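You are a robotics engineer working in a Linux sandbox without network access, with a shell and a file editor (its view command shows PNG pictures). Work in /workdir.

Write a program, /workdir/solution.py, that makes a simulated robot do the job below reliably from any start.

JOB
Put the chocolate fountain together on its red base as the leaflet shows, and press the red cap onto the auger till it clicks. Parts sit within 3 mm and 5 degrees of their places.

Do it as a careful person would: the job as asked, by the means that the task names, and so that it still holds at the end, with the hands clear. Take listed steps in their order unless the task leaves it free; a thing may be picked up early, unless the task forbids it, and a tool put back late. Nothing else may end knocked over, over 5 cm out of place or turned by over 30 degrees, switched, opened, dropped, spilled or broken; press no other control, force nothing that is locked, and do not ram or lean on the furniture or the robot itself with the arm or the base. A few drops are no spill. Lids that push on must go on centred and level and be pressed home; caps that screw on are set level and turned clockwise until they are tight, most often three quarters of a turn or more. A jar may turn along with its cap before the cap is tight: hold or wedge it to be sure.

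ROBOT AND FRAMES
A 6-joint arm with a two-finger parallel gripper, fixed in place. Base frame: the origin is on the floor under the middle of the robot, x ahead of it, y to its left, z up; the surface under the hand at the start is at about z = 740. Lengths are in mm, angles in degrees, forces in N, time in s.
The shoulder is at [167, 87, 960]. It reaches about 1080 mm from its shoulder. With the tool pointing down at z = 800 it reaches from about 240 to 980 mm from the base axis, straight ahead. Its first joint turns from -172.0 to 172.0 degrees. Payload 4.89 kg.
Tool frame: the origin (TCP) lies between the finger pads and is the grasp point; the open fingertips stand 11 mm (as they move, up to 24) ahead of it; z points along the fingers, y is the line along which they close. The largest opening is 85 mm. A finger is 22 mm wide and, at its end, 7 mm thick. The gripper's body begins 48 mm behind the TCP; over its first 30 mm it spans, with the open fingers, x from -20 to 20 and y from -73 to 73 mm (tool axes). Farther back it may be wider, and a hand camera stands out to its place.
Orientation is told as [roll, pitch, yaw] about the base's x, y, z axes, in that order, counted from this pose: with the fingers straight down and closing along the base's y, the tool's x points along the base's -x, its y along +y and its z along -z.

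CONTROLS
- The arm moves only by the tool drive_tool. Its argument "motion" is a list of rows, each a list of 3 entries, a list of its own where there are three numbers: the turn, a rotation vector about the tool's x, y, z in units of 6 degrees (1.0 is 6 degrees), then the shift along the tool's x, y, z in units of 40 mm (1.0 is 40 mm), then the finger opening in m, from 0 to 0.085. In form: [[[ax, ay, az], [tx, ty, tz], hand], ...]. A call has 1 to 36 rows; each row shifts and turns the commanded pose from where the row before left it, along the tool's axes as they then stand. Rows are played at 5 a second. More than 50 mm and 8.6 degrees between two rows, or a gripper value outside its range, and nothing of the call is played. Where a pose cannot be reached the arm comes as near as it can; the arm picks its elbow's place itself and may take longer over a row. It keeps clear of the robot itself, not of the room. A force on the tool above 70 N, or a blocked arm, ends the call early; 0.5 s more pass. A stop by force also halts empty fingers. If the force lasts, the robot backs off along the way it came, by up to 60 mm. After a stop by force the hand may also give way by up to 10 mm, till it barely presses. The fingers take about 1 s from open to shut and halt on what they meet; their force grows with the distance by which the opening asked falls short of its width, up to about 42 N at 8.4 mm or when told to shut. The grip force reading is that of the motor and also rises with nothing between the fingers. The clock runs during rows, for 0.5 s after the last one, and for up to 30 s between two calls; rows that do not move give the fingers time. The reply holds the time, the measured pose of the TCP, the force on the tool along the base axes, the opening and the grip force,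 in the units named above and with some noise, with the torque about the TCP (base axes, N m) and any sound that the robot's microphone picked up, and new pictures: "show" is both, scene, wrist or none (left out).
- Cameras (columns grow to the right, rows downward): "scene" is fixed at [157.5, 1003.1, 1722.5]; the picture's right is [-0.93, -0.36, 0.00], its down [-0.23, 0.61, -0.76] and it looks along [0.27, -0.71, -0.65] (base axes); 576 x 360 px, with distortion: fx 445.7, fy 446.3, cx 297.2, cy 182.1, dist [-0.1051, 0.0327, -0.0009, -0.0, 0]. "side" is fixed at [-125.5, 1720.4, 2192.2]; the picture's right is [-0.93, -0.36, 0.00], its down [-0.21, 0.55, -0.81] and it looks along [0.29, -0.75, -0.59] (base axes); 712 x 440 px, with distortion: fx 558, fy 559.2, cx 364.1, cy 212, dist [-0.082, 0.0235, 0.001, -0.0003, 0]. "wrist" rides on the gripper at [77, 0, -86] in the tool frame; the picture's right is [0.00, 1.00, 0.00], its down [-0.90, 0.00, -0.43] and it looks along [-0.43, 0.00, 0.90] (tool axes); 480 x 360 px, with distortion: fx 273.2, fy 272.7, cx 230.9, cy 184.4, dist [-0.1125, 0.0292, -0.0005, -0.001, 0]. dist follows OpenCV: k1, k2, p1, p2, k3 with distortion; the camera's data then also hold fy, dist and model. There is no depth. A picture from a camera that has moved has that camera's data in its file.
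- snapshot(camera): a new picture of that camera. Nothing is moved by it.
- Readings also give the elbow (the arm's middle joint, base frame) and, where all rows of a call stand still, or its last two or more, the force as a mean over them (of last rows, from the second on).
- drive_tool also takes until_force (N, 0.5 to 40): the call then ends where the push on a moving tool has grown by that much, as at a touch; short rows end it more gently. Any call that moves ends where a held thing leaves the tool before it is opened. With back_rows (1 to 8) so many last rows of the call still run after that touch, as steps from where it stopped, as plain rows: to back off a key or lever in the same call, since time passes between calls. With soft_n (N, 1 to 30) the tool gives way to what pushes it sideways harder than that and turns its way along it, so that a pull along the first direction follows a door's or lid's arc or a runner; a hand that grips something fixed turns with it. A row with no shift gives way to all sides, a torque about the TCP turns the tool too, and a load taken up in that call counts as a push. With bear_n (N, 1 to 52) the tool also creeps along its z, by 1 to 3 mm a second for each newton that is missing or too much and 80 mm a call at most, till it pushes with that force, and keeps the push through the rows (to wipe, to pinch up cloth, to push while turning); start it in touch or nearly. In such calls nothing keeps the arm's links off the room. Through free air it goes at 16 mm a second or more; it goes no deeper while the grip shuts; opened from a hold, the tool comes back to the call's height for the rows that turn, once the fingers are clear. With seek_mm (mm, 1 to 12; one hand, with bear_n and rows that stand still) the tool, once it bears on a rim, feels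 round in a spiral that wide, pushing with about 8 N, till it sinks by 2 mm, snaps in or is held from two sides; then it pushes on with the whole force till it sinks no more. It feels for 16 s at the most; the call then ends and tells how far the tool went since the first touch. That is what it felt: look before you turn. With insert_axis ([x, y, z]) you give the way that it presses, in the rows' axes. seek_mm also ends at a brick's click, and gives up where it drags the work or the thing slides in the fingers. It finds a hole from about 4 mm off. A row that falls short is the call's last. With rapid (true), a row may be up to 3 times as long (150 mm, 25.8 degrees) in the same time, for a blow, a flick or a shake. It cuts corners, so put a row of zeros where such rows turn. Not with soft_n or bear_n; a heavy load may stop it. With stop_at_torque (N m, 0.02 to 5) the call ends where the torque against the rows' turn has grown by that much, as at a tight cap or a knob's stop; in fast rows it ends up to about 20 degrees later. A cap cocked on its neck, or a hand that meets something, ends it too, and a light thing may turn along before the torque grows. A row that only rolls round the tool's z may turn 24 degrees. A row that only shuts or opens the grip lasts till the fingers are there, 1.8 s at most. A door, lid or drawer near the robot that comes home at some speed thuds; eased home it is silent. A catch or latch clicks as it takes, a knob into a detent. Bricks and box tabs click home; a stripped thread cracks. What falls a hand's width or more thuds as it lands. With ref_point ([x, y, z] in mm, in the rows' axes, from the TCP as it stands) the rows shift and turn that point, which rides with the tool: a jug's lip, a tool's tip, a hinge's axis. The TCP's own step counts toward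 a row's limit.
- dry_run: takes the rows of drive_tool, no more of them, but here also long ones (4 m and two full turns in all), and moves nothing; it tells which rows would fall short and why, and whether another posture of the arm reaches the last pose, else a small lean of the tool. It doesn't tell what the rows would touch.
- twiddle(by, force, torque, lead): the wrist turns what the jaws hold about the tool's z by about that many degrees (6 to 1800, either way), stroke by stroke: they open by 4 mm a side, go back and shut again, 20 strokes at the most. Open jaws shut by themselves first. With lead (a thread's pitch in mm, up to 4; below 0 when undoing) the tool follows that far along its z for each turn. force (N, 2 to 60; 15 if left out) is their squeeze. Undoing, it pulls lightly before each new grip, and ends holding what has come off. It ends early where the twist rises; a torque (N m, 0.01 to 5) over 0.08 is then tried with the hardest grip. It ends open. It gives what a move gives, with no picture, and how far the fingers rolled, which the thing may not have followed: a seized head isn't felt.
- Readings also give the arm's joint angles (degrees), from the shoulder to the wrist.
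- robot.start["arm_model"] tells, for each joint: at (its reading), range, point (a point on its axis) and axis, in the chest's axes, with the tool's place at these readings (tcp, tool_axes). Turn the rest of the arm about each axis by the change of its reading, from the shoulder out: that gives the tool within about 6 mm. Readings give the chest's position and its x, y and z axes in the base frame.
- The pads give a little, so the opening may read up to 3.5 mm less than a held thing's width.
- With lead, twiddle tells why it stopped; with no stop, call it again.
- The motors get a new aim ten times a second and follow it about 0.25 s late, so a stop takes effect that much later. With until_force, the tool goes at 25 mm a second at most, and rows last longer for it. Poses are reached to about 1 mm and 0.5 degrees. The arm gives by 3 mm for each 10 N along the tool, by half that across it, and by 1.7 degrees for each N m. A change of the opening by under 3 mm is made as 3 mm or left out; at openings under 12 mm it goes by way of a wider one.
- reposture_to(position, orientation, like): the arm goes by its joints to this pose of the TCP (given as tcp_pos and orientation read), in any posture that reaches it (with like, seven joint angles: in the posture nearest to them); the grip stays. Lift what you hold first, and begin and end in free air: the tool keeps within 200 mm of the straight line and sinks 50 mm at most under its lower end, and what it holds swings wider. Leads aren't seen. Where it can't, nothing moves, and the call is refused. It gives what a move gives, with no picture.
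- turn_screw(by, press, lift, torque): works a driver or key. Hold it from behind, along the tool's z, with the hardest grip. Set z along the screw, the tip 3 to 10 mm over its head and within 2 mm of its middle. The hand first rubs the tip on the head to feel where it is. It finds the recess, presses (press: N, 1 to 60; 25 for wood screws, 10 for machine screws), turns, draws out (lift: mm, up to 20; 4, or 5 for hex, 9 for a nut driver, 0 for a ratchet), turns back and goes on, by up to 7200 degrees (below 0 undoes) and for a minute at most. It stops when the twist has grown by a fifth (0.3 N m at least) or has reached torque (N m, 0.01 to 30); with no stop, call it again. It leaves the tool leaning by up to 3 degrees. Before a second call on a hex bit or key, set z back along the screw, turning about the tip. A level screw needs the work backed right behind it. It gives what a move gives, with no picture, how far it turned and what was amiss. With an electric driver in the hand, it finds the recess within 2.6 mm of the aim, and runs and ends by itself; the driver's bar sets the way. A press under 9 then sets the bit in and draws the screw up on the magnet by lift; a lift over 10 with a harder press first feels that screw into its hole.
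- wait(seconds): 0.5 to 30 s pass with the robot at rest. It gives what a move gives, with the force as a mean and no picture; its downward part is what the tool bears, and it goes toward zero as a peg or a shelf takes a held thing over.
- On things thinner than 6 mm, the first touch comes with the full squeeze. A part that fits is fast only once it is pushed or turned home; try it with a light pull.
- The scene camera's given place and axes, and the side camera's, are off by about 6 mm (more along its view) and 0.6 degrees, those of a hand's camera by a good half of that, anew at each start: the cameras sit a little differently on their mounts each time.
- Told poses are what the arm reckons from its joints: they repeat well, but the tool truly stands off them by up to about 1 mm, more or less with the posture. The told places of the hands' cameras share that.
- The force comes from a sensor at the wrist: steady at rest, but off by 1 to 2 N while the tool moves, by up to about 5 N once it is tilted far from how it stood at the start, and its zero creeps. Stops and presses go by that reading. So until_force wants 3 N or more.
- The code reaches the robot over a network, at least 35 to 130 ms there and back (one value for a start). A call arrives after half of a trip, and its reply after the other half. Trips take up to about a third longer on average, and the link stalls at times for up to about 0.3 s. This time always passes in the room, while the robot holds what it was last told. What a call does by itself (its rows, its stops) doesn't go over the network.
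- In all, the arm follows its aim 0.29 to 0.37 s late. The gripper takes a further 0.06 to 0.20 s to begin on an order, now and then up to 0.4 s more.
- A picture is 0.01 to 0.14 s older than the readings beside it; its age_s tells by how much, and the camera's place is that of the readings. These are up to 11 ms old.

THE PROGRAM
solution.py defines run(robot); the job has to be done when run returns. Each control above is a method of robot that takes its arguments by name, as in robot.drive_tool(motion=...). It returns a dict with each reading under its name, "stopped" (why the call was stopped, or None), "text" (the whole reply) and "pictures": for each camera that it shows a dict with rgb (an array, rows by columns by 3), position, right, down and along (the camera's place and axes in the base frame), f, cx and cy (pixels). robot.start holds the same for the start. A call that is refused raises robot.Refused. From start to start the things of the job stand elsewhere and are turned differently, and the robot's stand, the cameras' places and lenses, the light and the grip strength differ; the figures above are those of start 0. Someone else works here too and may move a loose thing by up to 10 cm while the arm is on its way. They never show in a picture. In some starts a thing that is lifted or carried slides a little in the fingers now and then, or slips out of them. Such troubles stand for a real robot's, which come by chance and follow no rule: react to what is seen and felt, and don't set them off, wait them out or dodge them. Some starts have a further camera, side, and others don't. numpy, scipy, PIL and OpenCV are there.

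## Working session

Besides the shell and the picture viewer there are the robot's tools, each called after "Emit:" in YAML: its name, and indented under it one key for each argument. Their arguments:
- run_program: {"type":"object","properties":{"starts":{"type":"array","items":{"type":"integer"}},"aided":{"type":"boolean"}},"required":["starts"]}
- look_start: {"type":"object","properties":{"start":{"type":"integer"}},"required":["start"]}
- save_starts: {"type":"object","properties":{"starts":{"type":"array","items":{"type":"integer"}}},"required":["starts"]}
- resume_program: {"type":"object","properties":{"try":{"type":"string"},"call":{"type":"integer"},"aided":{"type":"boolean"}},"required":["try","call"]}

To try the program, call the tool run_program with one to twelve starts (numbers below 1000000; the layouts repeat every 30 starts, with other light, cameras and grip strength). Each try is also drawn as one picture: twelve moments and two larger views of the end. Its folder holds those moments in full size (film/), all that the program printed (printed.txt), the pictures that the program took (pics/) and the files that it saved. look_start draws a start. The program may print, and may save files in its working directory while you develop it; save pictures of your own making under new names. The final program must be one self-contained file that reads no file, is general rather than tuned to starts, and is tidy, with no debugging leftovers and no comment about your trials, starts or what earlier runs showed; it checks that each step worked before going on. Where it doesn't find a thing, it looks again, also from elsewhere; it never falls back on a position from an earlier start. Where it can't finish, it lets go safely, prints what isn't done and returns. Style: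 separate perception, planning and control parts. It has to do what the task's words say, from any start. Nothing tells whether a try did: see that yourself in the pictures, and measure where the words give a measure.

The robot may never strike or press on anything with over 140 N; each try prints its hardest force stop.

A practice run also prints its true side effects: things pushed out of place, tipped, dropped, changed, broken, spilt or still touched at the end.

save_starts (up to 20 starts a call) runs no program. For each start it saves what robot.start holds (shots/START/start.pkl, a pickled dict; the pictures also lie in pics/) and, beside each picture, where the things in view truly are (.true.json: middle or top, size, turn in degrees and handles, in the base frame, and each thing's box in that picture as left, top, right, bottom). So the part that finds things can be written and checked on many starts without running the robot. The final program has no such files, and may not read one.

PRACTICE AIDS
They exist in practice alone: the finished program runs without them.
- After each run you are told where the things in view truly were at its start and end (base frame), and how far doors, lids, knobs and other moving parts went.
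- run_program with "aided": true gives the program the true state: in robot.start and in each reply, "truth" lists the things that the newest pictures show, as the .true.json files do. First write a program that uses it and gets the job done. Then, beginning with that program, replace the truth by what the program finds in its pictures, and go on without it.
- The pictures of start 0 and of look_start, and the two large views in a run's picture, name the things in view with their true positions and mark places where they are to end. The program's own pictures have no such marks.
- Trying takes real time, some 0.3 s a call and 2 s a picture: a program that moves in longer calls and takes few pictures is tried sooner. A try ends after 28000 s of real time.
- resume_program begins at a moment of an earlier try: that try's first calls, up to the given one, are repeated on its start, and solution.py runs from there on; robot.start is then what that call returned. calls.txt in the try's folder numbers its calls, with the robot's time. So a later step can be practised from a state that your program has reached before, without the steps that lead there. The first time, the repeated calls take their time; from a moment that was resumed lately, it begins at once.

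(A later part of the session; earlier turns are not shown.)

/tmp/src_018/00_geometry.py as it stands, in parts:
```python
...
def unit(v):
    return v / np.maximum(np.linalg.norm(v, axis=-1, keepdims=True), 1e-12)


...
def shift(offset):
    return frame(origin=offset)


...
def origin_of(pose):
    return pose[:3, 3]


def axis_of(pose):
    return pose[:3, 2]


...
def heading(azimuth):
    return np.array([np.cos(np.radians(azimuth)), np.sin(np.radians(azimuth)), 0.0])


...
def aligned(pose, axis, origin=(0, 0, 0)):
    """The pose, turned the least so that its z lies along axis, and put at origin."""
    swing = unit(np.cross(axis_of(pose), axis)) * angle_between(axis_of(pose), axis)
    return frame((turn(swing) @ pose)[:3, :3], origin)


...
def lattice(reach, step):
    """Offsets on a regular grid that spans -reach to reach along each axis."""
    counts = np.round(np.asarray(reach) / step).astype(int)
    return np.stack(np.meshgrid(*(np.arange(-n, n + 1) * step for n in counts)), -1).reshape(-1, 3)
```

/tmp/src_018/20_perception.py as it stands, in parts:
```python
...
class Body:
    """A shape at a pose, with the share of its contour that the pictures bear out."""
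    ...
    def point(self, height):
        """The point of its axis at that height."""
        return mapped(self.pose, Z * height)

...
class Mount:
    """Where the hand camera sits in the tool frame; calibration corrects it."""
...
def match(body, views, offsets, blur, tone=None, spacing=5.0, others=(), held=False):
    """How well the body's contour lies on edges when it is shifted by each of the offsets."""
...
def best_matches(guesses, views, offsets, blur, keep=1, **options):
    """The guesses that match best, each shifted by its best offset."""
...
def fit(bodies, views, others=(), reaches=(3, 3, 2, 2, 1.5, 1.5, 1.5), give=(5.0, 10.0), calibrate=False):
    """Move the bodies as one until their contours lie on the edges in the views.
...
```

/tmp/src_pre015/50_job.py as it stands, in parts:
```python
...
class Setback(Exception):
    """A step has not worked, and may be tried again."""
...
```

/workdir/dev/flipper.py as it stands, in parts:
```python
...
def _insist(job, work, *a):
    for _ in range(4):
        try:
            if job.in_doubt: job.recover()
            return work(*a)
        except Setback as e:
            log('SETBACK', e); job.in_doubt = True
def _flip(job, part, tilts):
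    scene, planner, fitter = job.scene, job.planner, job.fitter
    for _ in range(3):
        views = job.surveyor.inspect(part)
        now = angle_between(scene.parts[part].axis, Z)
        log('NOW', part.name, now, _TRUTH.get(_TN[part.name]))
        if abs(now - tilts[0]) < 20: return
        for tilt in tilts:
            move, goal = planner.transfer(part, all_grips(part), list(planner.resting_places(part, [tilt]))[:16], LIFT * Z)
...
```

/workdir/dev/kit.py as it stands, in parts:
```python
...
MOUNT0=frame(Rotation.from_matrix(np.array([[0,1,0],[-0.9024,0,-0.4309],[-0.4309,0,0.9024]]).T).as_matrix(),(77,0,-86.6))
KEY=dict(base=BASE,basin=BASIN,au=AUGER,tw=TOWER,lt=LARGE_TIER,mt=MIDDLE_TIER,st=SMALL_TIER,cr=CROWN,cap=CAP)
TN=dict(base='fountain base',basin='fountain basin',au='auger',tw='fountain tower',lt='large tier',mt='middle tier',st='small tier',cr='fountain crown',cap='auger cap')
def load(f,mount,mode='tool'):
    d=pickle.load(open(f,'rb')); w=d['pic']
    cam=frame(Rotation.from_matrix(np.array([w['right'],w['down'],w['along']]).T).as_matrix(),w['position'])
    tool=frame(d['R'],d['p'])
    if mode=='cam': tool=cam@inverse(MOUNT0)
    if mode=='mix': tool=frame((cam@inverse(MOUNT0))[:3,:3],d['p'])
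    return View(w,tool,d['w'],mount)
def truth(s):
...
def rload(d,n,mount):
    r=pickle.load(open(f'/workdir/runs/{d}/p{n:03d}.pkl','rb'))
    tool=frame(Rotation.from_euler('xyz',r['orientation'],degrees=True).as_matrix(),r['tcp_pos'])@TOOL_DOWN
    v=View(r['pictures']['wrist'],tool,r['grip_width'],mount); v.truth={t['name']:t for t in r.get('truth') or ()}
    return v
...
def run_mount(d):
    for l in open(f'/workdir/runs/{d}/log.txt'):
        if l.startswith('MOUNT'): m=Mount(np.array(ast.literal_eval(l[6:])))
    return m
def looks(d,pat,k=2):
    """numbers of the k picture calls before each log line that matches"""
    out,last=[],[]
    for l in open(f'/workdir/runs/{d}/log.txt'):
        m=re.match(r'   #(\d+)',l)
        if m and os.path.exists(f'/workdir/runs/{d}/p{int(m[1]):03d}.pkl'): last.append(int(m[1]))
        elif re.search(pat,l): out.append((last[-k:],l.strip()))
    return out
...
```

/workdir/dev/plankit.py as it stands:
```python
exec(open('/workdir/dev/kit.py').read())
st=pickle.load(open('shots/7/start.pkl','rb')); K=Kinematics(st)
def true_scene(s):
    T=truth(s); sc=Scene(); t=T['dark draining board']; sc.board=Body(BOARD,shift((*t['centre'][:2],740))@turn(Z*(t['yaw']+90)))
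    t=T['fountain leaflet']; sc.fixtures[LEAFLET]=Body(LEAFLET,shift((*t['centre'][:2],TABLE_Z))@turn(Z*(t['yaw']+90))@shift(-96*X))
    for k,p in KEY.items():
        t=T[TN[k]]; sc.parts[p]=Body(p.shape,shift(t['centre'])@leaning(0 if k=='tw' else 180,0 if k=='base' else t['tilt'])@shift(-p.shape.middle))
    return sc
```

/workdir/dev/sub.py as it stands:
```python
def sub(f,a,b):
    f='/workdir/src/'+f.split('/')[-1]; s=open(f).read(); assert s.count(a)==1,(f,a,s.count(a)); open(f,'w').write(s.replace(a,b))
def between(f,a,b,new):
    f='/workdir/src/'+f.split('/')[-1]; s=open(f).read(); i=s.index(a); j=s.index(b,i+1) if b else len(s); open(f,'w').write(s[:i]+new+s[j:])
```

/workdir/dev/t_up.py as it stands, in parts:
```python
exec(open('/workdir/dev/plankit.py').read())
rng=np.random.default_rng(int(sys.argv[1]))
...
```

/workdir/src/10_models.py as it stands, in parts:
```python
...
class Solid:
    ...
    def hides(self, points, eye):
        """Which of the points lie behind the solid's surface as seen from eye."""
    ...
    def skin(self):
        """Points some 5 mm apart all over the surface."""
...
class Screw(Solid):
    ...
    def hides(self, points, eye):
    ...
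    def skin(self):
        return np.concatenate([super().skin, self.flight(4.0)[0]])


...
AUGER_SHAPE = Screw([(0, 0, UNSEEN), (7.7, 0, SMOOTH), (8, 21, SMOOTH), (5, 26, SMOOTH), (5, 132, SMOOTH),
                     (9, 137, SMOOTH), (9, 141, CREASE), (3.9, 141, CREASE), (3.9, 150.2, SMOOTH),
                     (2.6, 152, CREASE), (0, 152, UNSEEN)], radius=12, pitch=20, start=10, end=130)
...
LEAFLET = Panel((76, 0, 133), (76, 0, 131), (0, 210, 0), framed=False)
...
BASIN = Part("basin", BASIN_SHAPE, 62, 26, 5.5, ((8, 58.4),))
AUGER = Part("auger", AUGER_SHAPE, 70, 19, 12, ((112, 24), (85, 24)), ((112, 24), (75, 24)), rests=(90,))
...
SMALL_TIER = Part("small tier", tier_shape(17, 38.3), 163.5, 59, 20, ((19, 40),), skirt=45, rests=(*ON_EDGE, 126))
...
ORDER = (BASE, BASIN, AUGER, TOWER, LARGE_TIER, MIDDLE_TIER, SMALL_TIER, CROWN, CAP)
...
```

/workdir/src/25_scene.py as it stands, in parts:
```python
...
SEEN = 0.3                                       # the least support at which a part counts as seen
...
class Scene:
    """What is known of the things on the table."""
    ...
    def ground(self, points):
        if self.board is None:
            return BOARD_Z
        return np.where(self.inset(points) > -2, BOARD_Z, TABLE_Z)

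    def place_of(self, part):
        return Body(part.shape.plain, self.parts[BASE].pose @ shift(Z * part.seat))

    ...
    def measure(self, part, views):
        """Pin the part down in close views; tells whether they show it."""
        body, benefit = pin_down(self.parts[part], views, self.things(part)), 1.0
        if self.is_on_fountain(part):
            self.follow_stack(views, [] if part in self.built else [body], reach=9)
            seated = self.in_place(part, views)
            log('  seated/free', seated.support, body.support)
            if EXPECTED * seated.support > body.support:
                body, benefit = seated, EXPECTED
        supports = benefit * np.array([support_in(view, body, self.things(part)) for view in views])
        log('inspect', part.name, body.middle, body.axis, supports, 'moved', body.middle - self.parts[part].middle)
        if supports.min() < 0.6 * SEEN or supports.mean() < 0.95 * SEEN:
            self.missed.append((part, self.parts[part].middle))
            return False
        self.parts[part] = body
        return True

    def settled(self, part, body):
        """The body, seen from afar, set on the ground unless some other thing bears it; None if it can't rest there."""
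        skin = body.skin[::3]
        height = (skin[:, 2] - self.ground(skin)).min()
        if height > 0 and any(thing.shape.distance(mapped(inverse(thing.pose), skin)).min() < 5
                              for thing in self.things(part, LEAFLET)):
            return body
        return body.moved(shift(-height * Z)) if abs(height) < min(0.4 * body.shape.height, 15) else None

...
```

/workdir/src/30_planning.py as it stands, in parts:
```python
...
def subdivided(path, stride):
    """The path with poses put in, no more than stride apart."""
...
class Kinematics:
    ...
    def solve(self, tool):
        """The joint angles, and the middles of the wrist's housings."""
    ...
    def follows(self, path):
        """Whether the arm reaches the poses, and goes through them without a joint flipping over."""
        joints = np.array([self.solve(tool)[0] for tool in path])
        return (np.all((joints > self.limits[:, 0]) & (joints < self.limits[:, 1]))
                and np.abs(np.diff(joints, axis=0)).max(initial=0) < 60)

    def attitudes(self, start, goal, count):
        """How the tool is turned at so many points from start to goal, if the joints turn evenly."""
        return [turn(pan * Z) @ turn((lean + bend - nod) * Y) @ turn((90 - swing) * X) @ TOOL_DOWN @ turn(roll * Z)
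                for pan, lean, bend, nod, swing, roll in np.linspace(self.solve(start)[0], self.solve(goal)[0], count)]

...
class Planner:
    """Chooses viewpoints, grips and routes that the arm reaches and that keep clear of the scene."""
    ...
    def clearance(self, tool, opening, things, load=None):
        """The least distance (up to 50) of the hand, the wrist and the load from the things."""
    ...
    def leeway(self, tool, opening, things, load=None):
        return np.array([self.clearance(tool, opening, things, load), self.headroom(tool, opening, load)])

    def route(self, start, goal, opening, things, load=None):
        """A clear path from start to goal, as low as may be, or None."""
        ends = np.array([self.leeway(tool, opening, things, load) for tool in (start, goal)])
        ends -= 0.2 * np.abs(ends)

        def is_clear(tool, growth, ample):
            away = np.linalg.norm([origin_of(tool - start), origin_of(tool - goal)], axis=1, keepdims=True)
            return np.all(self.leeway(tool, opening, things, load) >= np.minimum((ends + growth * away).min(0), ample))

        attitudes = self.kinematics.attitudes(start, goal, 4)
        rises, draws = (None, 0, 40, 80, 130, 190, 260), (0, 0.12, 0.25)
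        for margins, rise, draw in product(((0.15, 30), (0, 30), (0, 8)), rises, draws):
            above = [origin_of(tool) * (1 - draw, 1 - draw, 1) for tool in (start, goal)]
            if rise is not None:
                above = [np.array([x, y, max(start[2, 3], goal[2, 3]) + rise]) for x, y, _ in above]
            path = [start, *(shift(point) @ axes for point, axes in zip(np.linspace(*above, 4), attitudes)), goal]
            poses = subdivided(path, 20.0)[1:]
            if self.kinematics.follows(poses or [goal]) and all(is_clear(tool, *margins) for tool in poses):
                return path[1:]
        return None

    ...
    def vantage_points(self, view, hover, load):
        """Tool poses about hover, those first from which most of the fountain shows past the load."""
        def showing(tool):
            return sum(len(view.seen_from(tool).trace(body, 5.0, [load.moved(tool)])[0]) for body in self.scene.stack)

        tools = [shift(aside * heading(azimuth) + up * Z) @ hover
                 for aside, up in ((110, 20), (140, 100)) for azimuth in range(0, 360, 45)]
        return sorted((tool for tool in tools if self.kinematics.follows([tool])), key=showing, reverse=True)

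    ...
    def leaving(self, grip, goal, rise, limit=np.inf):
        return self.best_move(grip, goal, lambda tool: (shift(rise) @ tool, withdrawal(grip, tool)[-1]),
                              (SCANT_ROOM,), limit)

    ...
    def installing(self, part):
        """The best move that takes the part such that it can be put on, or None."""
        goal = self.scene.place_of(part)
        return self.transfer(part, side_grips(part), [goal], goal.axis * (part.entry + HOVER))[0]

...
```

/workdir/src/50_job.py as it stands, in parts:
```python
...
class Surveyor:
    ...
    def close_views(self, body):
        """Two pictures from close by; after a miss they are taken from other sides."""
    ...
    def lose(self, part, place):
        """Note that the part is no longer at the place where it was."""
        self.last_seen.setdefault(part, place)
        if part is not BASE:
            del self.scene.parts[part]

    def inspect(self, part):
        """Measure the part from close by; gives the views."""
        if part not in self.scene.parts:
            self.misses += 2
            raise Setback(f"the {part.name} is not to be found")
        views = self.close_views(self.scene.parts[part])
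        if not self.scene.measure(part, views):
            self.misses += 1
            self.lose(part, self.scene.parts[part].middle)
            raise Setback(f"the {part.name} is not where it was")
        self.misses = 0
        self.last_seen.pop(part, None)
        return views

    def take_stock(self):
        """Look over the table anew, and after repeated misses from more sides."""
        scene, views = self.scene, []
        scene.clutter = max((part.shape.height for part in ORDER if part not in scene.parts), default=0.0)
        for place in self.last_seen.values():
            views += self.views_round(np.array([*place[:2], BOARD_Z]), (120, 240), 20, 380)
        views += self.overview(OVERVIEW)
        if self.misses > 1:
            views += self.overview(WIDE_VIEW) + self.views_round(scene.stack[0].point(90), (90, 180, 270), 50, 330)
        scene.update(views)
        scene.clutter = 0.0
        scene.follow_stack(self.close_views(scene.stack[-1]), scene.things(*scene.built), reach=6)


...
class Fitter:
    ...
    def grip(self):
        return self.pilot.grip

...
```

View /workdir/v/a.png

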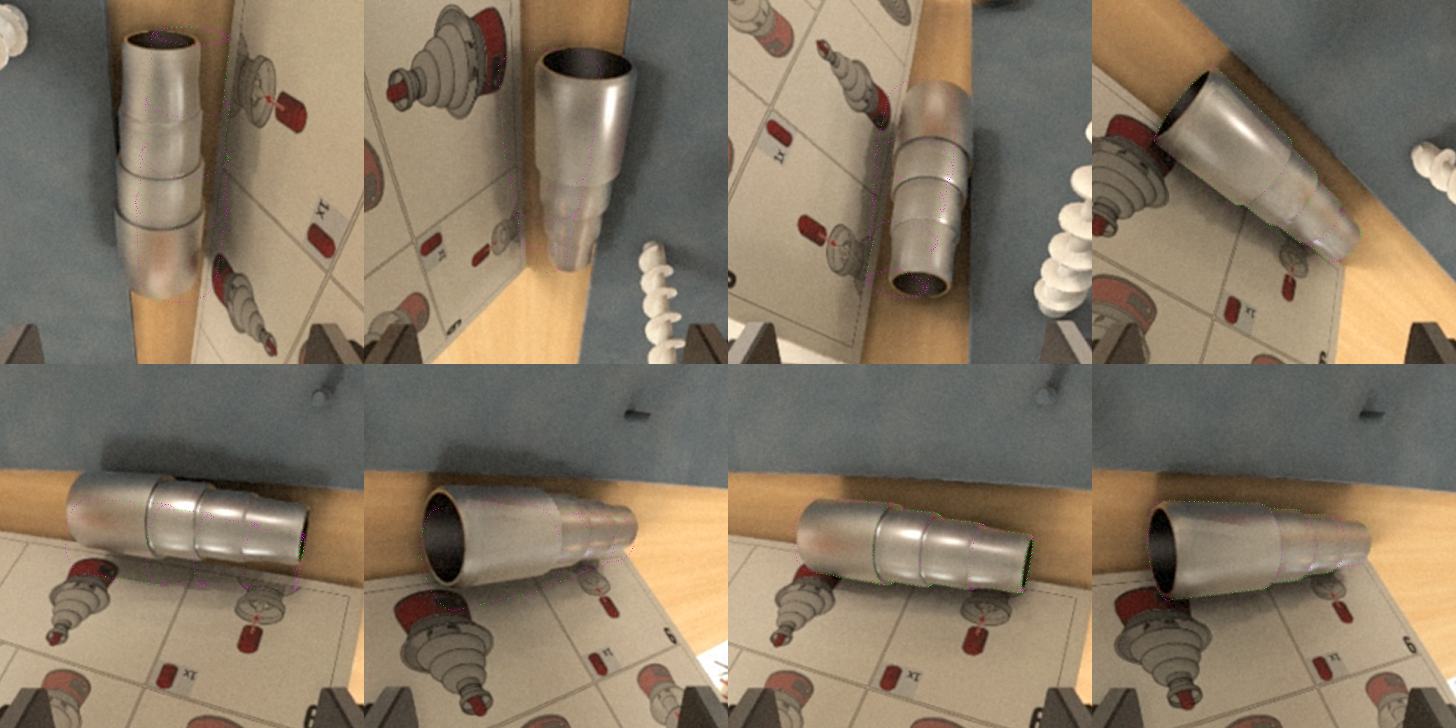

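```bash
cd /workdir && cat > /tmp/a.py <<'E'
exec(open('/workdir/dev/plankit.py').read())
sc=true_scene(1); sc.clutter=0; st=pickle.load(open('shots/1/start.pkl','rb')); P=Planner(st,sc,Mount(MOUNT0.copy()))
sc.parts[BASIN]=sc.place_of(BASIN); sc.built.append(BASIN)
sc.parts[SMALL_TIER]=Body(SMALL_TIER.shape,shift((717,212,749))@SMALL_TIER.shape.flip)
sc.parts[AUGER]=Body(AUGER_SHAPE,aligned(np.eye(4),unit(np.array([0.66,-0.75,-0.01])),(747.28,-48.72,761.32))@shift(-76*Z))
m=P.installing(AUGER); g=sc.place_of(AUGER); l=P.leaving(m.grip,g,Z*31)
print(origin_of(m.tool),m.grip.load.axis,m.cost,l.cost,origin_of(l.before),axis_of(l.before))
a,b=m.after,l.before; print(P.kinematics.solve(a)[0],P.kinematics.solve(b)[0])
things=sc.things(AUGER); print(P.route(a,b,24,things,m.grip.load) is not None)
att=P.kinematics.attitudes(a,b,4)
for rise,draw in product((None,0,40,80,130,190,260),(0,0.12,0.25)):
    above=[origin_of(t)*(1-draw,1-draw,1) for t in (a,b)]
    if rise is not None: above=[np.array([x,y,max(a[2,3],b[2,3])+rise]) for x,y,_ in above]
    path=[a,*(shift(p)@ax for p,ax in zip(np.linspace(*above,4),att)),b]; poses=subdivided(path,20.)[1:]
    J=np.array([P.kinematics.solve(t)[0] for t in poses])
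    print(rise,draw,P.kinematics.follows(poses),J.min(0),J.max(0),np.min([P.leeway(t,24,things,m.grip.load) for t in poses],0))
E
python /tmp/a.py | cut -c1-200
```

```text
[784.51 -91.03 779.91] [-0.91  0.   -0.42] 0.5336147624586808 0.2534838066663594 [614.5   63.96 982.17] [ 0.88 -0.23 -0.42]
[-21.56  53.29  57.08  87.29  78.66  24.77] [ -2.24  20.43 137.69 222.58 101.55   5.47]
False
None 0 True [-20.57  16.26  66.51  96.68  80.26   5.47] [ -2.24  47.43 137.69 222.58 101.55  23.45] [ 0.   36.68]
None 0.12 True [-23.55   7.46  62.39  89.76  78.8    4.46] [ -2.24  50.51 149.27 228.6  101.55  24.43] [ 0.   39.79]
None 0.25 False [-26.38  -4.52  62.6   89.86  78.81   2.4 ] [ -2.24  77.09 180.   321.92 101.55  24.42] [ 0.   39.79]
0 0 True [-21.56  10.91  42.52  67.52  78.66   5.47] [ -2.24  52.32 137.69 222.58 101.55  24.77] [ 1.61 57.82]
0 0.12 True [-23.55   0.42  58.97  78.04  78.73   4.46] [ -2.24  50.97 149.27 228.6  101.55  24.6 ] [ 0.   56.01]
0 0.25 False [-26.38 -13.78  60.76  84.16  78.78   2.4 ] [ -2.24  77.09 180.   321.92 101.55  24.5 ] [ 0.   52.27]
40 0 True [-21.56   6.48  36.    61.37  78.66   5.47] [ -2.24  52.3  137.69 222.58 101.55  24.77] [ 1.15 58.17]
40 0.12 True [-23.55  -4.53  58.49  72.64  78.72   4.46] [ -2.24  51.18 147.83 222.58 101.55  24.63] [ 0.   56.64]
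40 0.25 False [-26.38 -19.91  60.15  78.59  78.76   2.4 ] [ -2.24  65.12 180.   309.94 101.55  24.53] [ 0.   53.27]
80 0 True [-21.56   2.63  27.05  54.07  78.66   5.47] [ -2.24  52.29 137.69 222.58 101.55  24.77] [ 0.74 58.42]
80 0.12 True [-23.55  -8.84  58.15  66.98  78.71   4.46] [ -2.24  51.32 145.47 222.58 101.55  24.65] [ 0.   57.09]
80 0.25 False [-26.38 -25.22  59.83  72.95  78.75   2.4 ] [ -2.24  54.34 180.   299.17 101.55  24.55] [ 0.   54.93]
130 0 False [-21.56  -1.9    0.    36.86  78.66   5.47] [ -2.24  59.94 137.69 222.58 101.55  24.77] [ 0.2  59.27]
130 0.12 True [-23.55 -13.89  51.04  59.38  78.71   4.46] [ -2.24  51.4  141.64 222.58 101.55  24.66] [ 0.   58.05]
130 0.25 False [-26.38 -30.19  59.39  65.74  78.74   2.4 ] [ -2.24  50.75 180.   288.06 101.55  24.57] [ 0.   56.02]
190 0 False [-21.56  -6.47   0.    33.36  78.66   5.47] [ -2.24  59.86 137.69 222.58 101.55  24.77] [ 0.19 59.36]
190 0.12 True [-23.55 -18.68  38.06  48.88  78.7    4.46] [ -2.24  51.53 139.33 222.58 101.55  24.68] [ 0.   58.33]
190 0.25 False [-26.38 -33.25  58.92  56.7   78.73   2.4 ] [ -2.24  50.95 180.   278.73 101.55  24.6 ] [ 0.   56.56]
260 0 False [-21.56 -10.53   0.    29.6   78.66   5.47] [ -2.24  59.05 137.69 222.58 101.55  24.77] [ 0.2  58.98]
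260 0.12 False [-23.55 -22.62   1.34  25.85  78.7    4.46] [ -2.24  51.6  138.35 222.58 101.55  24.69] [ 0.09 58.98]
260 0.25 False [-26.38 -34.12  49.25  45.04  78.72   2.4 ] [ -2.24  51.09 180.   274.51 101.55  24.62] [ 0.   57.38]
```

```bash
cd /workdir && cat > /tmp/e.py <<'E'
exec(open('/workdir/dev/sub.py').read())
sub('30_planning.py','''    def route(self, start, goal, opening, things, load=None):
        """A clear path from start to goal, as low as may be, or None."""
''','''    def route(self, start, goal, opening, things, load=None):
        """A clear path from start to goal, if need be with a step out from under something first; or None."""
        def room(tool):
            return sum(self.clearance(pose, opening, things, load) for pose in subdivided([start, tool], 15.0))

        path = self.arch(start, goal, opening, things, load)
        if path:
            return path
        aside = max((shift(45 * heading(azimuth)) @ start for azimuth in range(0, 360, 45)), key=room)
        path = room(aside) > room(start) * 4 and self.arch(aside, goal, opening, things, load)
        return [aside, *path] if path else None

    def arch(self, start, goal, opening, things, load):
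        """A clear path up from start, across, and down to goal, as low as may be; or None."""
''')
sub('30_planning.py','((110, 20), (140, 100))','((110, 20), (140, 100), (230, 0))')
sub('25_scene.py','''    def settled(self, part, body):''','''    def glimpse(self, part, view):
        """Follow a part that has rolled or slid a little way; tells whether the view shows it."""
        others = self.things(part)
        rough = best_matches([self.parts[part]], [view], lattice((45, 45, 0), 2.5), 1.5, others=others)
        body = fit(rough, [view], others, reaches=(5, 4, 3, 2, 1.5), give=(5, 5, 0.5, 3, 3, 3))[0]
        log('  glimpse', body.support, body.middle - self.parts[part].middle)
        if body.support > 1.2 * SEEN:
            self.parts[part] = body
        return body.support > 1.2 * SEEN

    def settled(self, part, body):''')
sub('25_scene.py','''            self.missed.append((part, self.parts[part].middle))
''','')
sub('25_scene.py','''        height = (skin[:, 2] - self.ground(skin)).min()
''','''        height = (skin[:, 2] - self.ground(skin)).min()
        if LEAFLET in self.fixtures and self.fixtures[LEAFLET].hides(skin, self.board.point(400)).mean() > 0.1:
            return None
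''')
between('50_job.py','''        views = self.close_views(self.scene.parts[part])
        if not self.scene.measure(part, views):
            self.misses += 1''','''    def take_stock''','''        for _ in range(4):
            views = self.close_views(self.scene.parts[part])
            if self.scene.measure(part, views):
                self.misses = 0
                self.last_seen.pop(part, None)
                return views
            self.misses += 1
            if not self.scene.glimpse(part, views[-1]):
                self.scene.missed.append((part, self.scene.parts[part].middle))
                self.lose(part, self.scene.parts[part].middle)
                raise Setback(f"the {part.name} is not where it was")
        raise Setback(f"the {part.name} does not lie still")

''')
E
python /tmp/e.py && python /tmp/a.py | head -3 && cat > /tmp/b.py <<'E'
exec(open('/workdir/dev/kit.py').read())
def log(*a): print('     ',*a)
BY={p.name:p for p in ORDER}
for d in sorted(glob.glob('/workdir/runs/01[5-9]_start*')):
    d=d.split('/')[-1]; lines=open(f'/workdir/runs/{d}/log.txt').read().split('\n')
    bad=[lines[i-1] for i,l in enumerate(lines) if 'is not where it was' in l and lines[i-1].startswith('inspect')]
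    if not bad: continue
    m=run_mount(d)
    for ns,l in looks(d,'^inspect'):
        if l not in bad: continue
        g=re.match(r'inspect ([a-z ]+) \[(.*?)\] \[(.*?)\] \[(.*?)\] moved \[(.*?)\]',l); p=BY[g[1]]; A=lambda s: np.array(s.split(),float)
        V=[rload(d,n,m) for n in ns]; k=[k for k in KEY if KEY[k] is p][0]; t=V[-1].truth.get(TN[k])
        ax=A(g[3]); ax=Z if ax[2]>0.95 else ax
        sc=Scene(); sc.parts[p]=Body(p.shape,aligned(np.eye(4),unit(ax),A(g[2])-A(g[5]))@shift(-p.shape.middle))
        print(d,p.name,g[4],'true',t and (t['centre']-sc.parts[p].middle,t['tilt'])); sc.glimpse(p,V[-1])
E
python /tmp/b.py
```

```text
[784.51 -91.03 779.91] [-0.91  0.   -0.42] 0.5336147624586808 0.2534838066663594 [614.5   63.96 982.17] [ 0.88 -0.23 -0.42]
[-21.56  53.29  57.08  87.29  78.66  24.77] [ -2.24  20.43 137.69 222.58 101.55   5.47]
True
015_start324 crown 0.01 0.02 true (array([-71.68,   9.8 ,  -0.12]), 0)
        glimpse 0.06489490789750256 [-22.01  20.74   0.01]
016_start351 cap 0.23 0.15 true (array([9.25, 0.6 , 1.58]), 137)
        glimpse 0.18127210950626968 [-0.71 -4.52 -0.  ]
016_start356 tower 0.13 0.09 true (array([ 250.39,  -58.95, -114.29]), 0)
        glimpse 0.23738573590317671 [ 22.02 -32.52   0.03]
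016_start356 cap 0.44 0.18 true (array([-1.64, -0.82, -3.03]), 90)
        glimpse 0.31124611213555714 [-3.29 -1.08 -0.04]
017_start331 large tier 0.06 0.04 true (array([-16.52, -35.36,  -2.93]), 5)
        glimpse 0.5757740086866453 [-17.33 -36.01  -0.21]
017_start355 large tier 0.25 0.32 true (array([-5.07, 10.99, 11.82]), 0)
        glimpse 0.3428360839528978 [-2.54  4.75  0.3 ]
017_start355 crown 0.01 0.03 true (array([-43.69, -60.65,  -0.28]), 0)
        glimpse 0.06450784315936145 [-44.57 -45.71   0.06]
019_start391 small tier 0.03 0.13 true (array([ 14.45, -27.5 ,   0.01]), 0)
        glimpse 0.583260540126145 [ 14.78 -26.58   0.33]
019_start403 tower 0.23 0.22 true (array([-11.79,  -0.91,  -2.97]), 90)
        glimpse 0.29296791175835374 [-13.48  -2.07  -0.1 ]
019_start403 tower 0.56 0.12 true (array([ 1.48, -0.9 , -1.68]), 90)
        glimpse 0.4643468026813511 [-0.09 -1.87  0.17]
019_start403 tower 0.13 0.28 true (array([-44.97, 228.31, -36.57]), 90)
        glimpse 0.21042897436245414 [-8.05 -5.53 -0.01]
019_start403 tower 0.18 0.15 true (array([-41.4 , 208.88, -44.97]), 90)
        glimpse 0.15297125206210221 [ 6.05 -7.39  0.03]
019_start403 small tier 0.04 0.1  true (array([-13.22, -42.66,  -0.01]), 0)
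        glimpse 0.5884148605227663 [-13.14 -43.48  -0.07]
019_start403 cap 0.21 0.11 true (array([11.24,  1.49,  0.06]), 90)
        glimpse 0.19386272688308348 [11.65  0.8  -0.01]
```

```bash
cd /workdir && cat > /tmp/e.py <<'E'
exec(open('/workdir/dev/sub.py').read())
sub('25_scene.py','''        if body.support > 1.2 * SEEN:
            self.parts[part] = body
        return body.support > 1.2 * SEEN
''','''        if body.support > SEEN:
            self.parts[part] = body
        return body.support > SEEN
''')
E
python /tmp/e.py && ./build.sh dev/debug.py && python dev/lint.py
```

```text
missing attrs set()
unused set()
long lines [1900, 1906]
```

Emit:
run_program:
  starts: [407,409,401,402,406,394,399,416,418,419]
  aided: true

```text
start 407: the program ran to its end; ended at 426 s after 133 calls; force stops 0; side effects: none; picture: runs/020_start407/film.png
truly, at the start (base frame, mm): fountain base middle [464.0, 7.0, 790.0], turned -12.0 degrees; fountain basin middle [531.0, 199.0, 767.0], turned -90.0 degrees; auger middle [700.0, 125.0, 825.0], turned -90.0 degrees; fountain tower middle [700.0, 205.0, 820.0], turned -90.0 degrees; large tier middle [532.0, -394.0, 762.0], turned -52.0 degrees; middle tier middle [585.0, -140.0, 764.0], turned 98.0 degrees; small tier middle [724.0, -334.0, 764.0], turned 129.0 degrees; fountain crown middle [616.0, 26.0, 760.0], turned -19.0 degrees; auger cap middle [759.0, 131.0, 751.0], turned 44.0 degrees; dark draining board middle [605.0, 0.0, 754.0], turned -90.0 degrees
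truly, at the end (base frame, mm): fountain base middle [504.0, -12.0, 792.0], turned -12.0 degrees; fountain basin middle [504.0, -12.0, 828.0], turned -117.0 degrees; auger middle [504.0, -13.0, 894.0], turned -112.0 degrees; fountain tower middle [503.0, -11.0, 885.0], turned -117.0 degrees; large tier middle [503.0, -12.0, 871.0], turned -1.0 degrees; middle tier middle [503.0, -11.0, 899.0], turned 113.0 degrees; small tier middle [504.0, -11.0, 926.0], turned 141.0 degrees; fountain crown middle [504.0, -12.0, 959.0], turned -47.0 degrees; auger cap middle [504.0, -13.0, 974.0], turned -74.0 degrees; dark draining board middle [605.0, 0.0, 754.0], turned -90.0 degrees; fountain leaflet middle [890.0, 0.0, 873.0], turned -90.0 degrees
The fountain is put together, and its cap has clicked home.

start 409: the program ran to its end; ended at 486 s after 145 calls; force stops 0; side effects: none; picture: runs/020_start409/film.png
truly, at the start (base frame, mm): fountain base middle [611.0, 128.0, 793.0], turned 29.0 degrees; fountain basin middle [563.0, 360.0, 767.0], turned -137.0 degrees; auger middle [750.0, 175.0, 825.0], turned -90.0 degrees; fountain tower middle [728.0, 264.0, 820.0], turned -24.0 degrees; large tier middle [527.0, -292.0, 762.0], turned -140.0 degrees; middle tier middle [626.0, -98.0, 764.0], turned 71.0 degrees; small tier middle [778.0, -319.0, 762.0], turned -93.0 degrees; fountain crown middle [789.0, -71.0, 760.0], turned -138.0 degrees; auger cap middle [824.0, 9.0, 751.0], turned 120.0 degrees; dark draining board middle [655.0, 50.0, 754.0], turned -90.0 degrees
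truly, at the end (base frame, mm): fountain base middle [611.0, 128.0, 793.0], turned 29.0 degrees; fountain basin middle [611.0, 129.0, 829.0], turned -154.0 degrees; auger middle [611.0, 128.0, 895.0], turned -93.0 degrees; fountain tower middle [611.0, 129.0, 886.0], turned -24.0 degrees; large tier middle [611.0, 129.0, 872.0], turned -94.0 degrees; middle tier middle [611.0, 129.0, 900.0], turned 79.0 degrees; small tier middle [611.0, 129.0, 927.0], turned -55.0 degrees; fountain crown middle [612.0, 129.0, 960.0], turned -115.0 degrees; auger cap middle [611.0, 128.0, 974.0], turned 103.0 degrees; dark draining board middle [655.0, 50.0, 754.0], turned -90.0 degrees; fountain leaflet middle [940.0, 50.0, 873.0], turned -90.0 degrees
The fountain is put together, and its cap has clicked home.

start 401: the program ran to its end; ended at 1113 s after 293 calls; force stops 0; side effects: none; picture: runs/020_start401/film.png
truly, at the start (base frame, mm): fountain base middle [602.0, 305.0, 789.0], turned 89.0 degrees; fountain basin middle [806.0, 528.0, 767.0], turned -167.0 degrees; auger middle [850.0, 326.0, 825.0], turned -89.0 degrees; fountain tower middle [880.0, 258.0, 820.0], turned 1.0 degrees; large tier middle [652.0, -126.0, 764.0], turned 113.0 degrees; middle tier middle [642.0, 55.0, 764.0], turned -69.0 degrees; small tier middle [838.0, -195.0, 761.0], turned -23.0 degrees; fountain crown middle [868.0, 26.0, 760.0], turned 145.0 degrees; auger cap middle [931.0, 216.0, 751.0], turned 14.0 degrees
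truly, at the end (base frame, mm): fountain base middle [548.0, 295.0, 784.0], turned 92.0 degrees; fountain basin middle [548.0, 295.0, 820.0], turned -176.0 degrees; auger middle [549.0, 294.0, 886.0], turned -31.0 degrees; fountain tower middle [548.0, 295.0, 877.0], turned 7.0 degrees; large tier middle [548.0, 295.0, 863.0], turned 163.0 degrees; middle tier middle [548.0, 295.0, 891.0], turned -47.0 degrees; small tier middle [547.0, 296.0, 918.0], turned 28.0 degrees; fountain crown middle [547.0, 296.0, 951.0], turned -171.0 degrees; auger cap middle [549.0, 295.0, 967.0], turned -109.0 degrees; dark draining board middle [757.0, 200.0, 754.0], turned -89.0 degrees
Not done: gave up putting on the cap, as the base has moved. Not in place: cap. The cap is not pressed home.

start 402: the program ran to its end; ended at 437 s after 138 calls; force stops 0; side effects: none; picture: runs/020_start402/film.png
truly, at the start (base frame, mm): fountain base middle [520.0, 200.0, 793.0], turned 136.0 degrees; fountain basin middle [570.0, 461.0, 767.0], turned 76.0 degrees; auger middle [751.0, 327.0, 825.0], turned -90.0 degrees; fountain tower middle [787.0, 419.0, 820.0], turned -32.0 degrees; large tier middle [537.0, -105.0, 764.0], turned 93.0 degrees; middle tier middle [586.0, 47.0, 764.0], turned -90.0 degrees; small tier middle [743.0, -145.0, 764.0], turned 38.0 degrees; fountain crown middle [731.0, 2.0, 760.0], turned -90.0 degrees; auger cap middle [712.0, 325.0, 760.0], turned -175.0 degrees
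truly, at the end (base frame, mm): fountain base middle [560.0, 201.0, 792.0], turned 136.0 degrees; fountain basin middle [560.0, 201.0, 828.0], turned 52.0 degrees; auger middle [560.0, 201.0, 894.0], turned -122.0 degrees; fountain tower middle [559.0, 202.0, 885.0], turned -43.0 degrees; large tier middle [559.0, 202.0, 871.0], turned 129.0 degrees; middle tier middle [560.0, 201.0, 899.0], turned -43.0 degrees; small tier middle [560.0, 201.0, 926.0], turned 57.0 degrees; fountain crown middle [559.0, 201.0, 959.0], turned -74.0 degrees; auger cap middle [560.0, 201.0, 974.0], turned -168.0 degrees; dark draining board middle [656.0, 202.0, 754.0], turned -90.0 degrees; fountain leaflet middle [937.0, 158.0, 873.0], turned -90.0 degrees
The fountain is put together, and its cap has clicked home.

start 406: the program ran to its end; ended at 433 s after 139 calls; force stops 0; side effects: none; picture: runs/020_start406/film.png
truly, at the start (base frame, mm): fountain base middle [559.0, 224.0, 789.0], turned 3.0 degrees; fountain basin middle [588.0, 471.0, 767.0], turned 19.0 degrees; auger middle [813.0, 357.0, 825.0], turned -92.0 degrees; fountain tower middle [804.0, 214.0, 820.0], turned 49.0 degrees; large tier middle [628.0, -155.0, 762.0], turned -124.0 degrees; middle tier middle [578.0, 85.0, 764.0], turned 90.0 degrees; small tier middle [812.0, -47.0, 764.0], turned 85.0 degrees; fountain crown middle [838.0, 99.0, 760.0], turned -21.0 degrees; auger cap middle [771.0, 141.0, 760.0], turned 102.0 degrees
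truly, at the end (base frame, mm): fountain base middle [603.0, 223.0, 792.0], turned 3.0 degrees; fountain basin middle [603.0, 223.0, 828.0], turned -9.0 degrees; auger middle [603.0, 223.0, 894.0], turned -97.0 degrees; fountain tower middle [603.0, 224.0, 885.0], turned 52.0 degrees; large tier middle [602.0, 223.0, 871.0], turned -82.0 degrees; middle tier middle [603.0, 223.0, 899.0], turned 161.0 degrees; small tier middle [603.0, 224.0, 926.0], turned 104.0 degrees; fountain crown middle [603.0, 223.0, 959.0], turned -9.0 degrees; auger cap middle [603.0, 223.0, 974.0], turned -173.0 degrees; dark draining board middle [713.0, 236.0, 754.0], turned -92.0 degrees; fountain leaflet middle [989.0, 267.0, 873.0], turned -90.0 degrees
The fountain is put together, and its cap has clicked home.

start 394: the program ran to its end; ended at 610 s after 173 calls; force stops 0; side effects: none; picture: runs/020_start394/film.png
truly, at the start (base frame, mm): fountain base middle [570.0, 131.0, 793.0], turned 78.0 degrees; fountain basin middle [592.0, 495.0, 767.0], turned -174.0 degrees; auger middle [742.0, 294.0, 825.0], turned -89.0 degrees; fountain tower middle [846.0, 226.0, 808.0], turned 14.0 degrees; large tier middle [551.0, -198.0, 762.0], turned -142.0 degrees; middle tier middle [571.0, -21.0, 764.0], turned -11.0 degrees; small tier middle [737.0, -158.0, 764.0], turned 47.0 degrees; fountain crown middle [756.0, -44.0, 760.0], turned -150.0 degrees; auger cap middle [745.0, 152.0, 760.0], turned 164.0 degrees
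truly, at the end (base frame, mm): fountain base middle [570.0, 131.0, 793.0], turned 78.0 degrees; fountain basin middle [570.0, 131.0, 829.0], turned 141.0 degrees; auger middle [570.0, 131.0, 895.0], turned -103.0 degrees; fountain tower middle [569.0, 132.0, 886.0], turned 5.0 degrees; large tier middle [570.0, 131.0, 872.0], turned -100.0 degrees; middle tier middle [570.0, 131.0, 900.0], turned 31.0 degrees; small tier middle [570.0, 131.0, 927.0], turned 52.0 degrees; fountain crown middle [570.0, 131.0, 960.0], turned -134.0 degrees; auger cap middle [570.0, 131.0, 974.0], turned -59.0 degrees; dark draining board middle [650.0, 166.0, 754.0], turned -89.0 degrees; fountain leaflet middle [944.0, 137.0, 873.0], turned -92.0 degrees
The fountain is put together, and its cap has clicked home.

start 399: the program ran to its end; ended at 505 s after 154 calls; force stops 0; side effects: none; picture: runs/020_start399/film.png
truly, at the start (base frame, mm): fountain base middle [594.0, 216.0, 793.0], turned -58.0 degrees; fountain basin middle [619.0, 555.0, 767.0], turned 138.0 degrees; auger middle [823.0, 343.0, 825.0], turned -90.0 degrees; fountain tower middle [743.0, 347.0, 820.0], turned 17.0 degrees; large tier middle [640.0, -136.0, 764.0], turned 179.0 degrees; middle tier middle [622.0, 39.0, 764.0], turned -54.0 degrees; small tier middle [781.0, -75.0, 764.0], turned 19.0 degrees; fountain crown middle [751.0, 46.0, 760.0], turned 95.0 degrees; auger cap middle [858.0, 150.0, 760.0], turned 164.0 degrees; dark draining board middle [728.0, 218.0, 754.0], turned -90.0 degrees
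truly, at the end (base frame, mm): fountain base middle [631.0, 212.0, 792.0], turned -58.0 degrees; fountain basin middle [631.0, 213.0, 828.0], turned 105.0 degrees; auger middle [631.0, 213.0, 894.0], turned -87.0 degrees; fountain tower middle [631.0, 213.0, 885.0], turned 8.0 degrees; large tier middle [630.0, 214.0, 871.0], turned -162.0 degrees; middle tier middle [631.0, 213.0, 899.0], turned -7.0 degrees; small tier middle [631.0, 213.0, 926.0], turned 41.0 degrees; fountain crown middle [631.0, 214.0, 959.0], turned 116.0 degrees; auger cap middle [631.0, 213.0, 974.0], turned 176.0 degrees; dark draining board middle [728.0, 218.0, 754.0], turned -90.0 degrees; fountain leaflet middle [992.0, 228.0, 873.0], turned -88.0 degrees
The fountain is put together, and its cap has clicked home.

start 416: the program ran to its end; ended at 443 s after 138 calls; force stops 0; side effects: none; picture: runs/020_start416/film.png
truly, at the start (base frame, mm): fountain base middle [636.0, 203.0, 791.0], turned -3.0 degrees; fountain basin middle [709.0, 501.0, 767.0], turned 23.0 degrees; auger middle [849.0, 278.0, 825.0], turned -90.0 degrees; fountain tower middle [871.0, 135.0, 820.0], turned 79.0 degrees; large tier middle [736.0, -145.0, 764.0], turned -85.0 degrees; middle tier middle [619.0, 8.0, 764.0], turned 162.0 degrees; small tier middle [874.0, -238.0, 761.0], turned -115.0 degrees; fountain crown middle [834.0, -23.0, 760.0], turned -177.0 degrees; auger cap middle [892.0, 215.0, 760.0], turned -4.0 degrees
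truly, at the end (base frame, mm): fountain base middle [659.0, 203.0, 793.0], turned -3.0 degrees; fountain basin middle [659.0, 202.0, 829.0], turned -1.0 degrees; auger middle [658.0, 203.0, 895.0], turned -98.0 degrees; fountain tower middle [658.0, 202.0, 886.0], turned 81.0 degrees; large tier middle [658.0, 203.0, 872.0], turned -55.0 degrees; middle tier middle [659.0, 202.0, 900.0], turned 179.0 degrees; small tier middle [658.0, 202.0, 927.0], turned -86.0 degrees; fountain crown middle [658.0, 203.0, 960.0], turned -157.0 degrees; auger cap middle [658.0, 203.0, 974.0], turned 171.0 degrees; dark draining board middle [755.0, 152.0, 754.0], turned -90.0 degrees; fountain leaflet middle [1029.0, 109.0, 873.0], turned -91.0 degrees
The fountain is put together, and its cap has clicked home.

start 418: the program ran to its end; ended at 416 s after 125 calls; force stops 0; side effects: none; picture: runs/020_start418/film.png
truly, at the start (base frame, mm): fountain base middle [660.0, 84.0, 793.0], turned 138.0 degrees; fountain basin middle [624.0, 300.0, 767.0], turned -155.0 degrees; auger middle [861.0, 186.0, 825.0], turned -91.0 degrees; fountain tower middle [890.0, 125.0, 820.0], turned -20.0 degrees; large tier middle [683.0, -275.0, 764.0], turned -40.0 degrees; middle tier middle [735.0, -98.0, 764.0], turned -11.0 degrees; small tier middle [861.0, -327.0, 763.0], turned 28.0 degrees; fountain crown middle [883.0, -136.0, 760.0], turned 94.0 degrees; auger cap middle [900.0, -49.0, 760.0], turned -129.0 degrees
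truly, at the end (base frame, mm): fountain base middle [660.0, 84.0, 793.0], turned 138.0 degrees; fountain basin middle [659.0, 84.0, 829.0], turned -156.0 degrees; auger middle [659.0, 84.0, 895.0], turned -64.0 degrees; fountain tower middle [659.0, 84.0, 886.0], turned -11.0 degrees; large tier middle [659.0, 84.0, 872.0], turned 16.0 degrees; middle tier middle [660.0, 84.0, 900.0], turned 8.0 degrees; small tier middle [659.0, 84.0, 927.0], turned 46.0 degrees; fountain crown middle [659.0, 84.0, 960.0], turned 131.0 degrees; auger cap middle [659.0, 84.0, 974.0], turned -177.0 degrees; dark draining board middle [765.0, 62.0, 754.0], turned -91.0 degrees; fountain leaflet middle [1045.0, 47.0, 873.0], turned -91.0 degrees
The fountain is put together, and its cap has clicked home.

start 419: the program ran to its end; ended at 401 s after 125 calls; force stops 0; side effects: none; picture: runs/020_start419/film.png
truly, at the start (base frame, mm): fountain base middle [722.0, 240.0, 793.0], turned -103.0 degrees; fountain basin middle [681.0, 486.0, 767.0], turned -14.0 degrees; auger middle [851.0, 275.0, 825.0], turned -91.0 degrees; fountain tower middle [863.0, 373.0, 820.0], turned 101.0 degrees; large tier middle [696.0, -230.0, 764.0], turned 118.0 degrees; middle tier middle [706.0, 1.0, 764.0], turned -113.0 degrees; small tier middle [857.0, -182.0, 764.0], turned 168.0 degrees; fountain crown middle [822.0, -3.0, 760.0], turned 49.0 degrees; auger cap middle [888.0, 216.0, 760.0], turned 145.0 degrees
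truly, at the end (base frame, mm): fountain base middle [722.0, 240.0, 793.0], turned -103.0 degrees; fountain basin middle [722.0, 239.0, 829.0], turned -26.0 degrees; auger middle [722.0, 239.0, 895.0], turned -85.0 degrees; fountain tower middle [722.0, 239.0, 886.0], turned 95.0 degrees; large tier middle [722.0, 239.0, 872.0], turned 159.0 degrees; middle tier middle [723.0, 239.0, 900.0], turned -128.0 degrees; small tier middle [722.0, 239.0, 927.0], turned -164.0 degrees; fountain crown middle [722.0, 239.0, 960.0], turned 67.0 degrees; auger cap middle [722.0, 239.0, 974.0], turned -48.0 degrees; dark draining board middle [755.0, 151.0, 754.0], turned -91.0 degrees; fountain leaflet middle [1025.0, 97.0, 873.0], turned -92.0 degrees
The fountain is put together, and its cap has clicked home.
```

```bash
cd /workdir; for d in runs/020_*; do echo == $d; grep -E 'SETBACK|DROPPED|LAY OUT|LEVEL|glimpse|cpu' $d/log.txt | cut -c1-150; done
```

```text
== runs/020_start394
SETBACK the basin did not come up
DROPPED at [592.46 495.46 806.39]
SETBACK the tower did not come up
DROPPED at [845.6  226.09 848.87]
SETBACK the fingers did not close on the small tier
cpu 125.24
== runs/020_start399
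LEVEL [631.16 211.89 749.  ] 5.82 43.86
SETBACK the arm was stopped on its way
DROPPED at [ 765.73  -45.97 1039.96]
cpu 79.51
== runs/020_start401
LEVEL [645.93 311.12 749.  ] -8.62 29.63
SETBACK the base has moved
LAY OUT [757.32 240.35 760.  ] [ 0.3  -0.95  0.  ]
cpu 339.94
== runs/020_start402
LEVEL [560.12 200.12 749.  ] 4.27 44.27
cpu 65.01
== runs/020_start406
LEVEL [603.72 222.66 749.  ] -5.85 32.4
cpu 65.15
== runs/020_start407
LEVEL [503.94 -13.04 749.  ] 4.69 38.9
cpu 63.9
== runs/020_start409
SETBACK the large tier did not come up
DROPPED at [ 526.11 -291.86  801.66]
cpu 85.82
== runs/020_start416
LEVEL [657.73 203.3  749.  ] 25.0 44.01
cpu 68.12
== runs/020_start418
cpu 58.18
== runs/020_start419
cpu 64.31
```

```bash
cd /workdir && grep -v MOUNT runs/020_start401/log.txt | grep -v '^   #.*w 8[45]' | grep -v confirm | cut -c1-220 | head -60
```

```text
search base [(0.7, array([601., 302., 792.]), 7)]
calibrated [ 75.86   2.26 -86.03] [602.04 305.01 789.2 ] 7.54 [0.78 0.77 0.72 0.71 0.72 0.81]
search basin [(0.77, array([805., 527., 767.]), 0)]
search large tier [(0.56, array([ 652., -126.,  764.]), 1)]
search middle tier [(0.62, array([642.,  55., 764.]), 1)]
search small tier [(0.54, array([ 838., -195.,  762.]), 10)]
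search crown [(0.56, array([869.,  27., 760.]), 1)]
search auger [(0.61, array([850., 326., 825.]), 0)]
search cap [(0.31, array([930., 214., 750.]), 89)]
search tower [(0.48, array([880., 258., 820.]), 0)]
inspect base [601.93 305.12 789.64] [-0.13  0.    0.99] [0.69 0.76] moved [-0.12  0.11  0.44]
LEVEL [645.93 311.12 749.  ] -8.62 29.63
   #16 83.8 9  [587.9, 305.2, 896.4] [-2.2, -7.4, 13.2] F [0.3, -0.2, 0.0] w 22.4  
pre-grasp 0.03 [ 0. -0. -0.] slant [ 0.  0. -1.] 0.2
SETBACK the base has moved
  stack 0.72 [-53.17 -11.15  -4.83]
  stack 0.64 [-0.36  0.53 -0.3 ]
inspect basin [805.43 527.47 767.  ] [-0. -0.  1.] [0.83 0.86] moved [ 0.32  0.29 -0.24]
misfit basin [346.74 -56.58   1.14]
   #29 128.2 9  [780.8, 516.2, 829.7] [-0.1, -25.2, 25.6] F [0.6, -1.4, -0.1] w 72.4  
pre-grasp 0.73 [-0.07 -0.02  0.  ] slant [-0.42  0.   -0.91] 0.25
   #30 132.1 14 {'until_force': 5.0} [801.9, 525.4, 779.6] [-0.1, -25.2, 25.6] F [0.5, -1.4, -0.4] w 72.4  
   #31 134.1 3  [801.8, 525.7, 780.0] [-0.1, -25.2, 25.6] F [-0.3, -2.1, 0.6] w 58.1  
   #32 135.7 4  [802.1, 526.0, 820.1] [-0.1, -25.2, 25.6] F [0.6, -1.6, -2.5] w 58.1  
   #33 139.9 16  [543.6, 293.9, 872.5] [-1.4, -26.0, 17.2] F [0.9, -1.7, -1.9] w 58.1  
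  slid/swung 0.68 0.68
  slid 0.68
load [0. 0. 0.] 0.0
  stack 0.57 [-0.13 -0.12 -0.07]
hover 0.9 [1.01 0.47 0.69] [-0.4   0.05  0.19]
   #34 141.9 1  [542.4, 294.5, 871.6] [-0.9, -25.8, 16.9] F [1.0, -1.8, -2.1] w 58.1  
   #35 145.0 12 {'until_force': 5.0} [543.9, 294.4, 833.4] [-0.9, -25.8, 16.9] F [0.8, -1.7, -2.1] w 58.1 stopped in row 12: the force on the tool changed by as much as was asked; the commanded pose now lies on the r 
gap -0.05 True
   #36 146.6 3  [543.2, 294.1, 833.5] [-0.9, -25.8, 17.0] F [0.6, -1.8, -0.2] w 66.9  
   #37 148.6 6  [520.0, 287.5, 883.0] [-0.9, -25.8, 17.0] F [0.7, -1.4, -0.4] w 66.9  
  stack 0.4 [0.03 0.33 0.02]
  seated/free 0.75 0.75
inspect basin [548.01 295.37 819.92] [-0.01 -0.    1.  ] [1.   1.01] moved [ 0.33  0.55 -0.57]
misfit basin [ 0.37 -0.6   0.91]
inspect auger [850.22 326.29 825.29] [ 0. -0.  1.] [0.6  0.56] moved [0.22 0.17 0.26]
misfit auger [304.15 -67.02   1.42]
   #42 166.8 18  [850.8, 325.5, 940.8] [0.2, 0.2, -35.5] F [0.4, -0.3, 0.2] w 37.6  
pre-grasp 0.6 [-0.01  0.08  0.02] slant [ 0.  0. -1.] 0.63
   #43 170.7 14 {'until_force': 5.0} [850.6, 325.1, 885.5] [0.2, 0.2, -35.5] F [0.4, 0.0, 0.5] w 37.6  
   #44 172.4 3  [850.6, 325.1, 885.7] [0.2, 0.2, -35.5] F [0.3, -0.1, 0.9] w 23.5  
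   #45 174.0 4  [850.5, 325.1, 926.0] [0.2, 0.2, -35.5] F [0.3, -0.3, -0.4] w 23.5  
   #46 178.2 16  [545.4, 297.3, 978.3] [-0.8, -1.0, 23.5] F [0.4, -0.1, 0.2] w 23.5  
  slid/swung 0.66 0.67
  slid 0.66
load [-0.01  0.   -0.5 ] 0.0
  stack 0.76 [ 0.34  0.04 -0.22]
hover 0.2 [0.01 0.   0.5 ] [ 0.  0. -0.]
   #47 179.7 1  [545.4, 297.3, 978.3] [-0.8, -1.0, 23.5] F [0.2, -0.2, 0.4] w 23.5  
   #48 182.4 10 {'until_force': 5.0} [546.1, 296.7, 946.7] [-1.1, -0.9, 23.5] F [0.7, -0.1, 1.0] w 23.5 stopped in row 10: the force on the tool changed by as much as was asked; the commanded pose now lies on the r 
gap 0.31 True
   #49 183.9 3  [545.5, 297.4, 946.8] [-0.6, -0.8, 23.5] F [0.2, -0.3, 0.3] w 32.3  
   #50 185.9 6  [544.6, 298.0, 1002.3] [-0.6, -0.8, 23.5] F [0.5, -0.2, -0.6] w 32.3  
  stack 0.76 [ 0.53  0.12 -0.33]
  seated/free 0.34 0.59
inspect auger [548.5  294.97 886.43] [0. 0. 1.] [0.57 0.57] moved [ 2.13 -0.77 -0.07]
```

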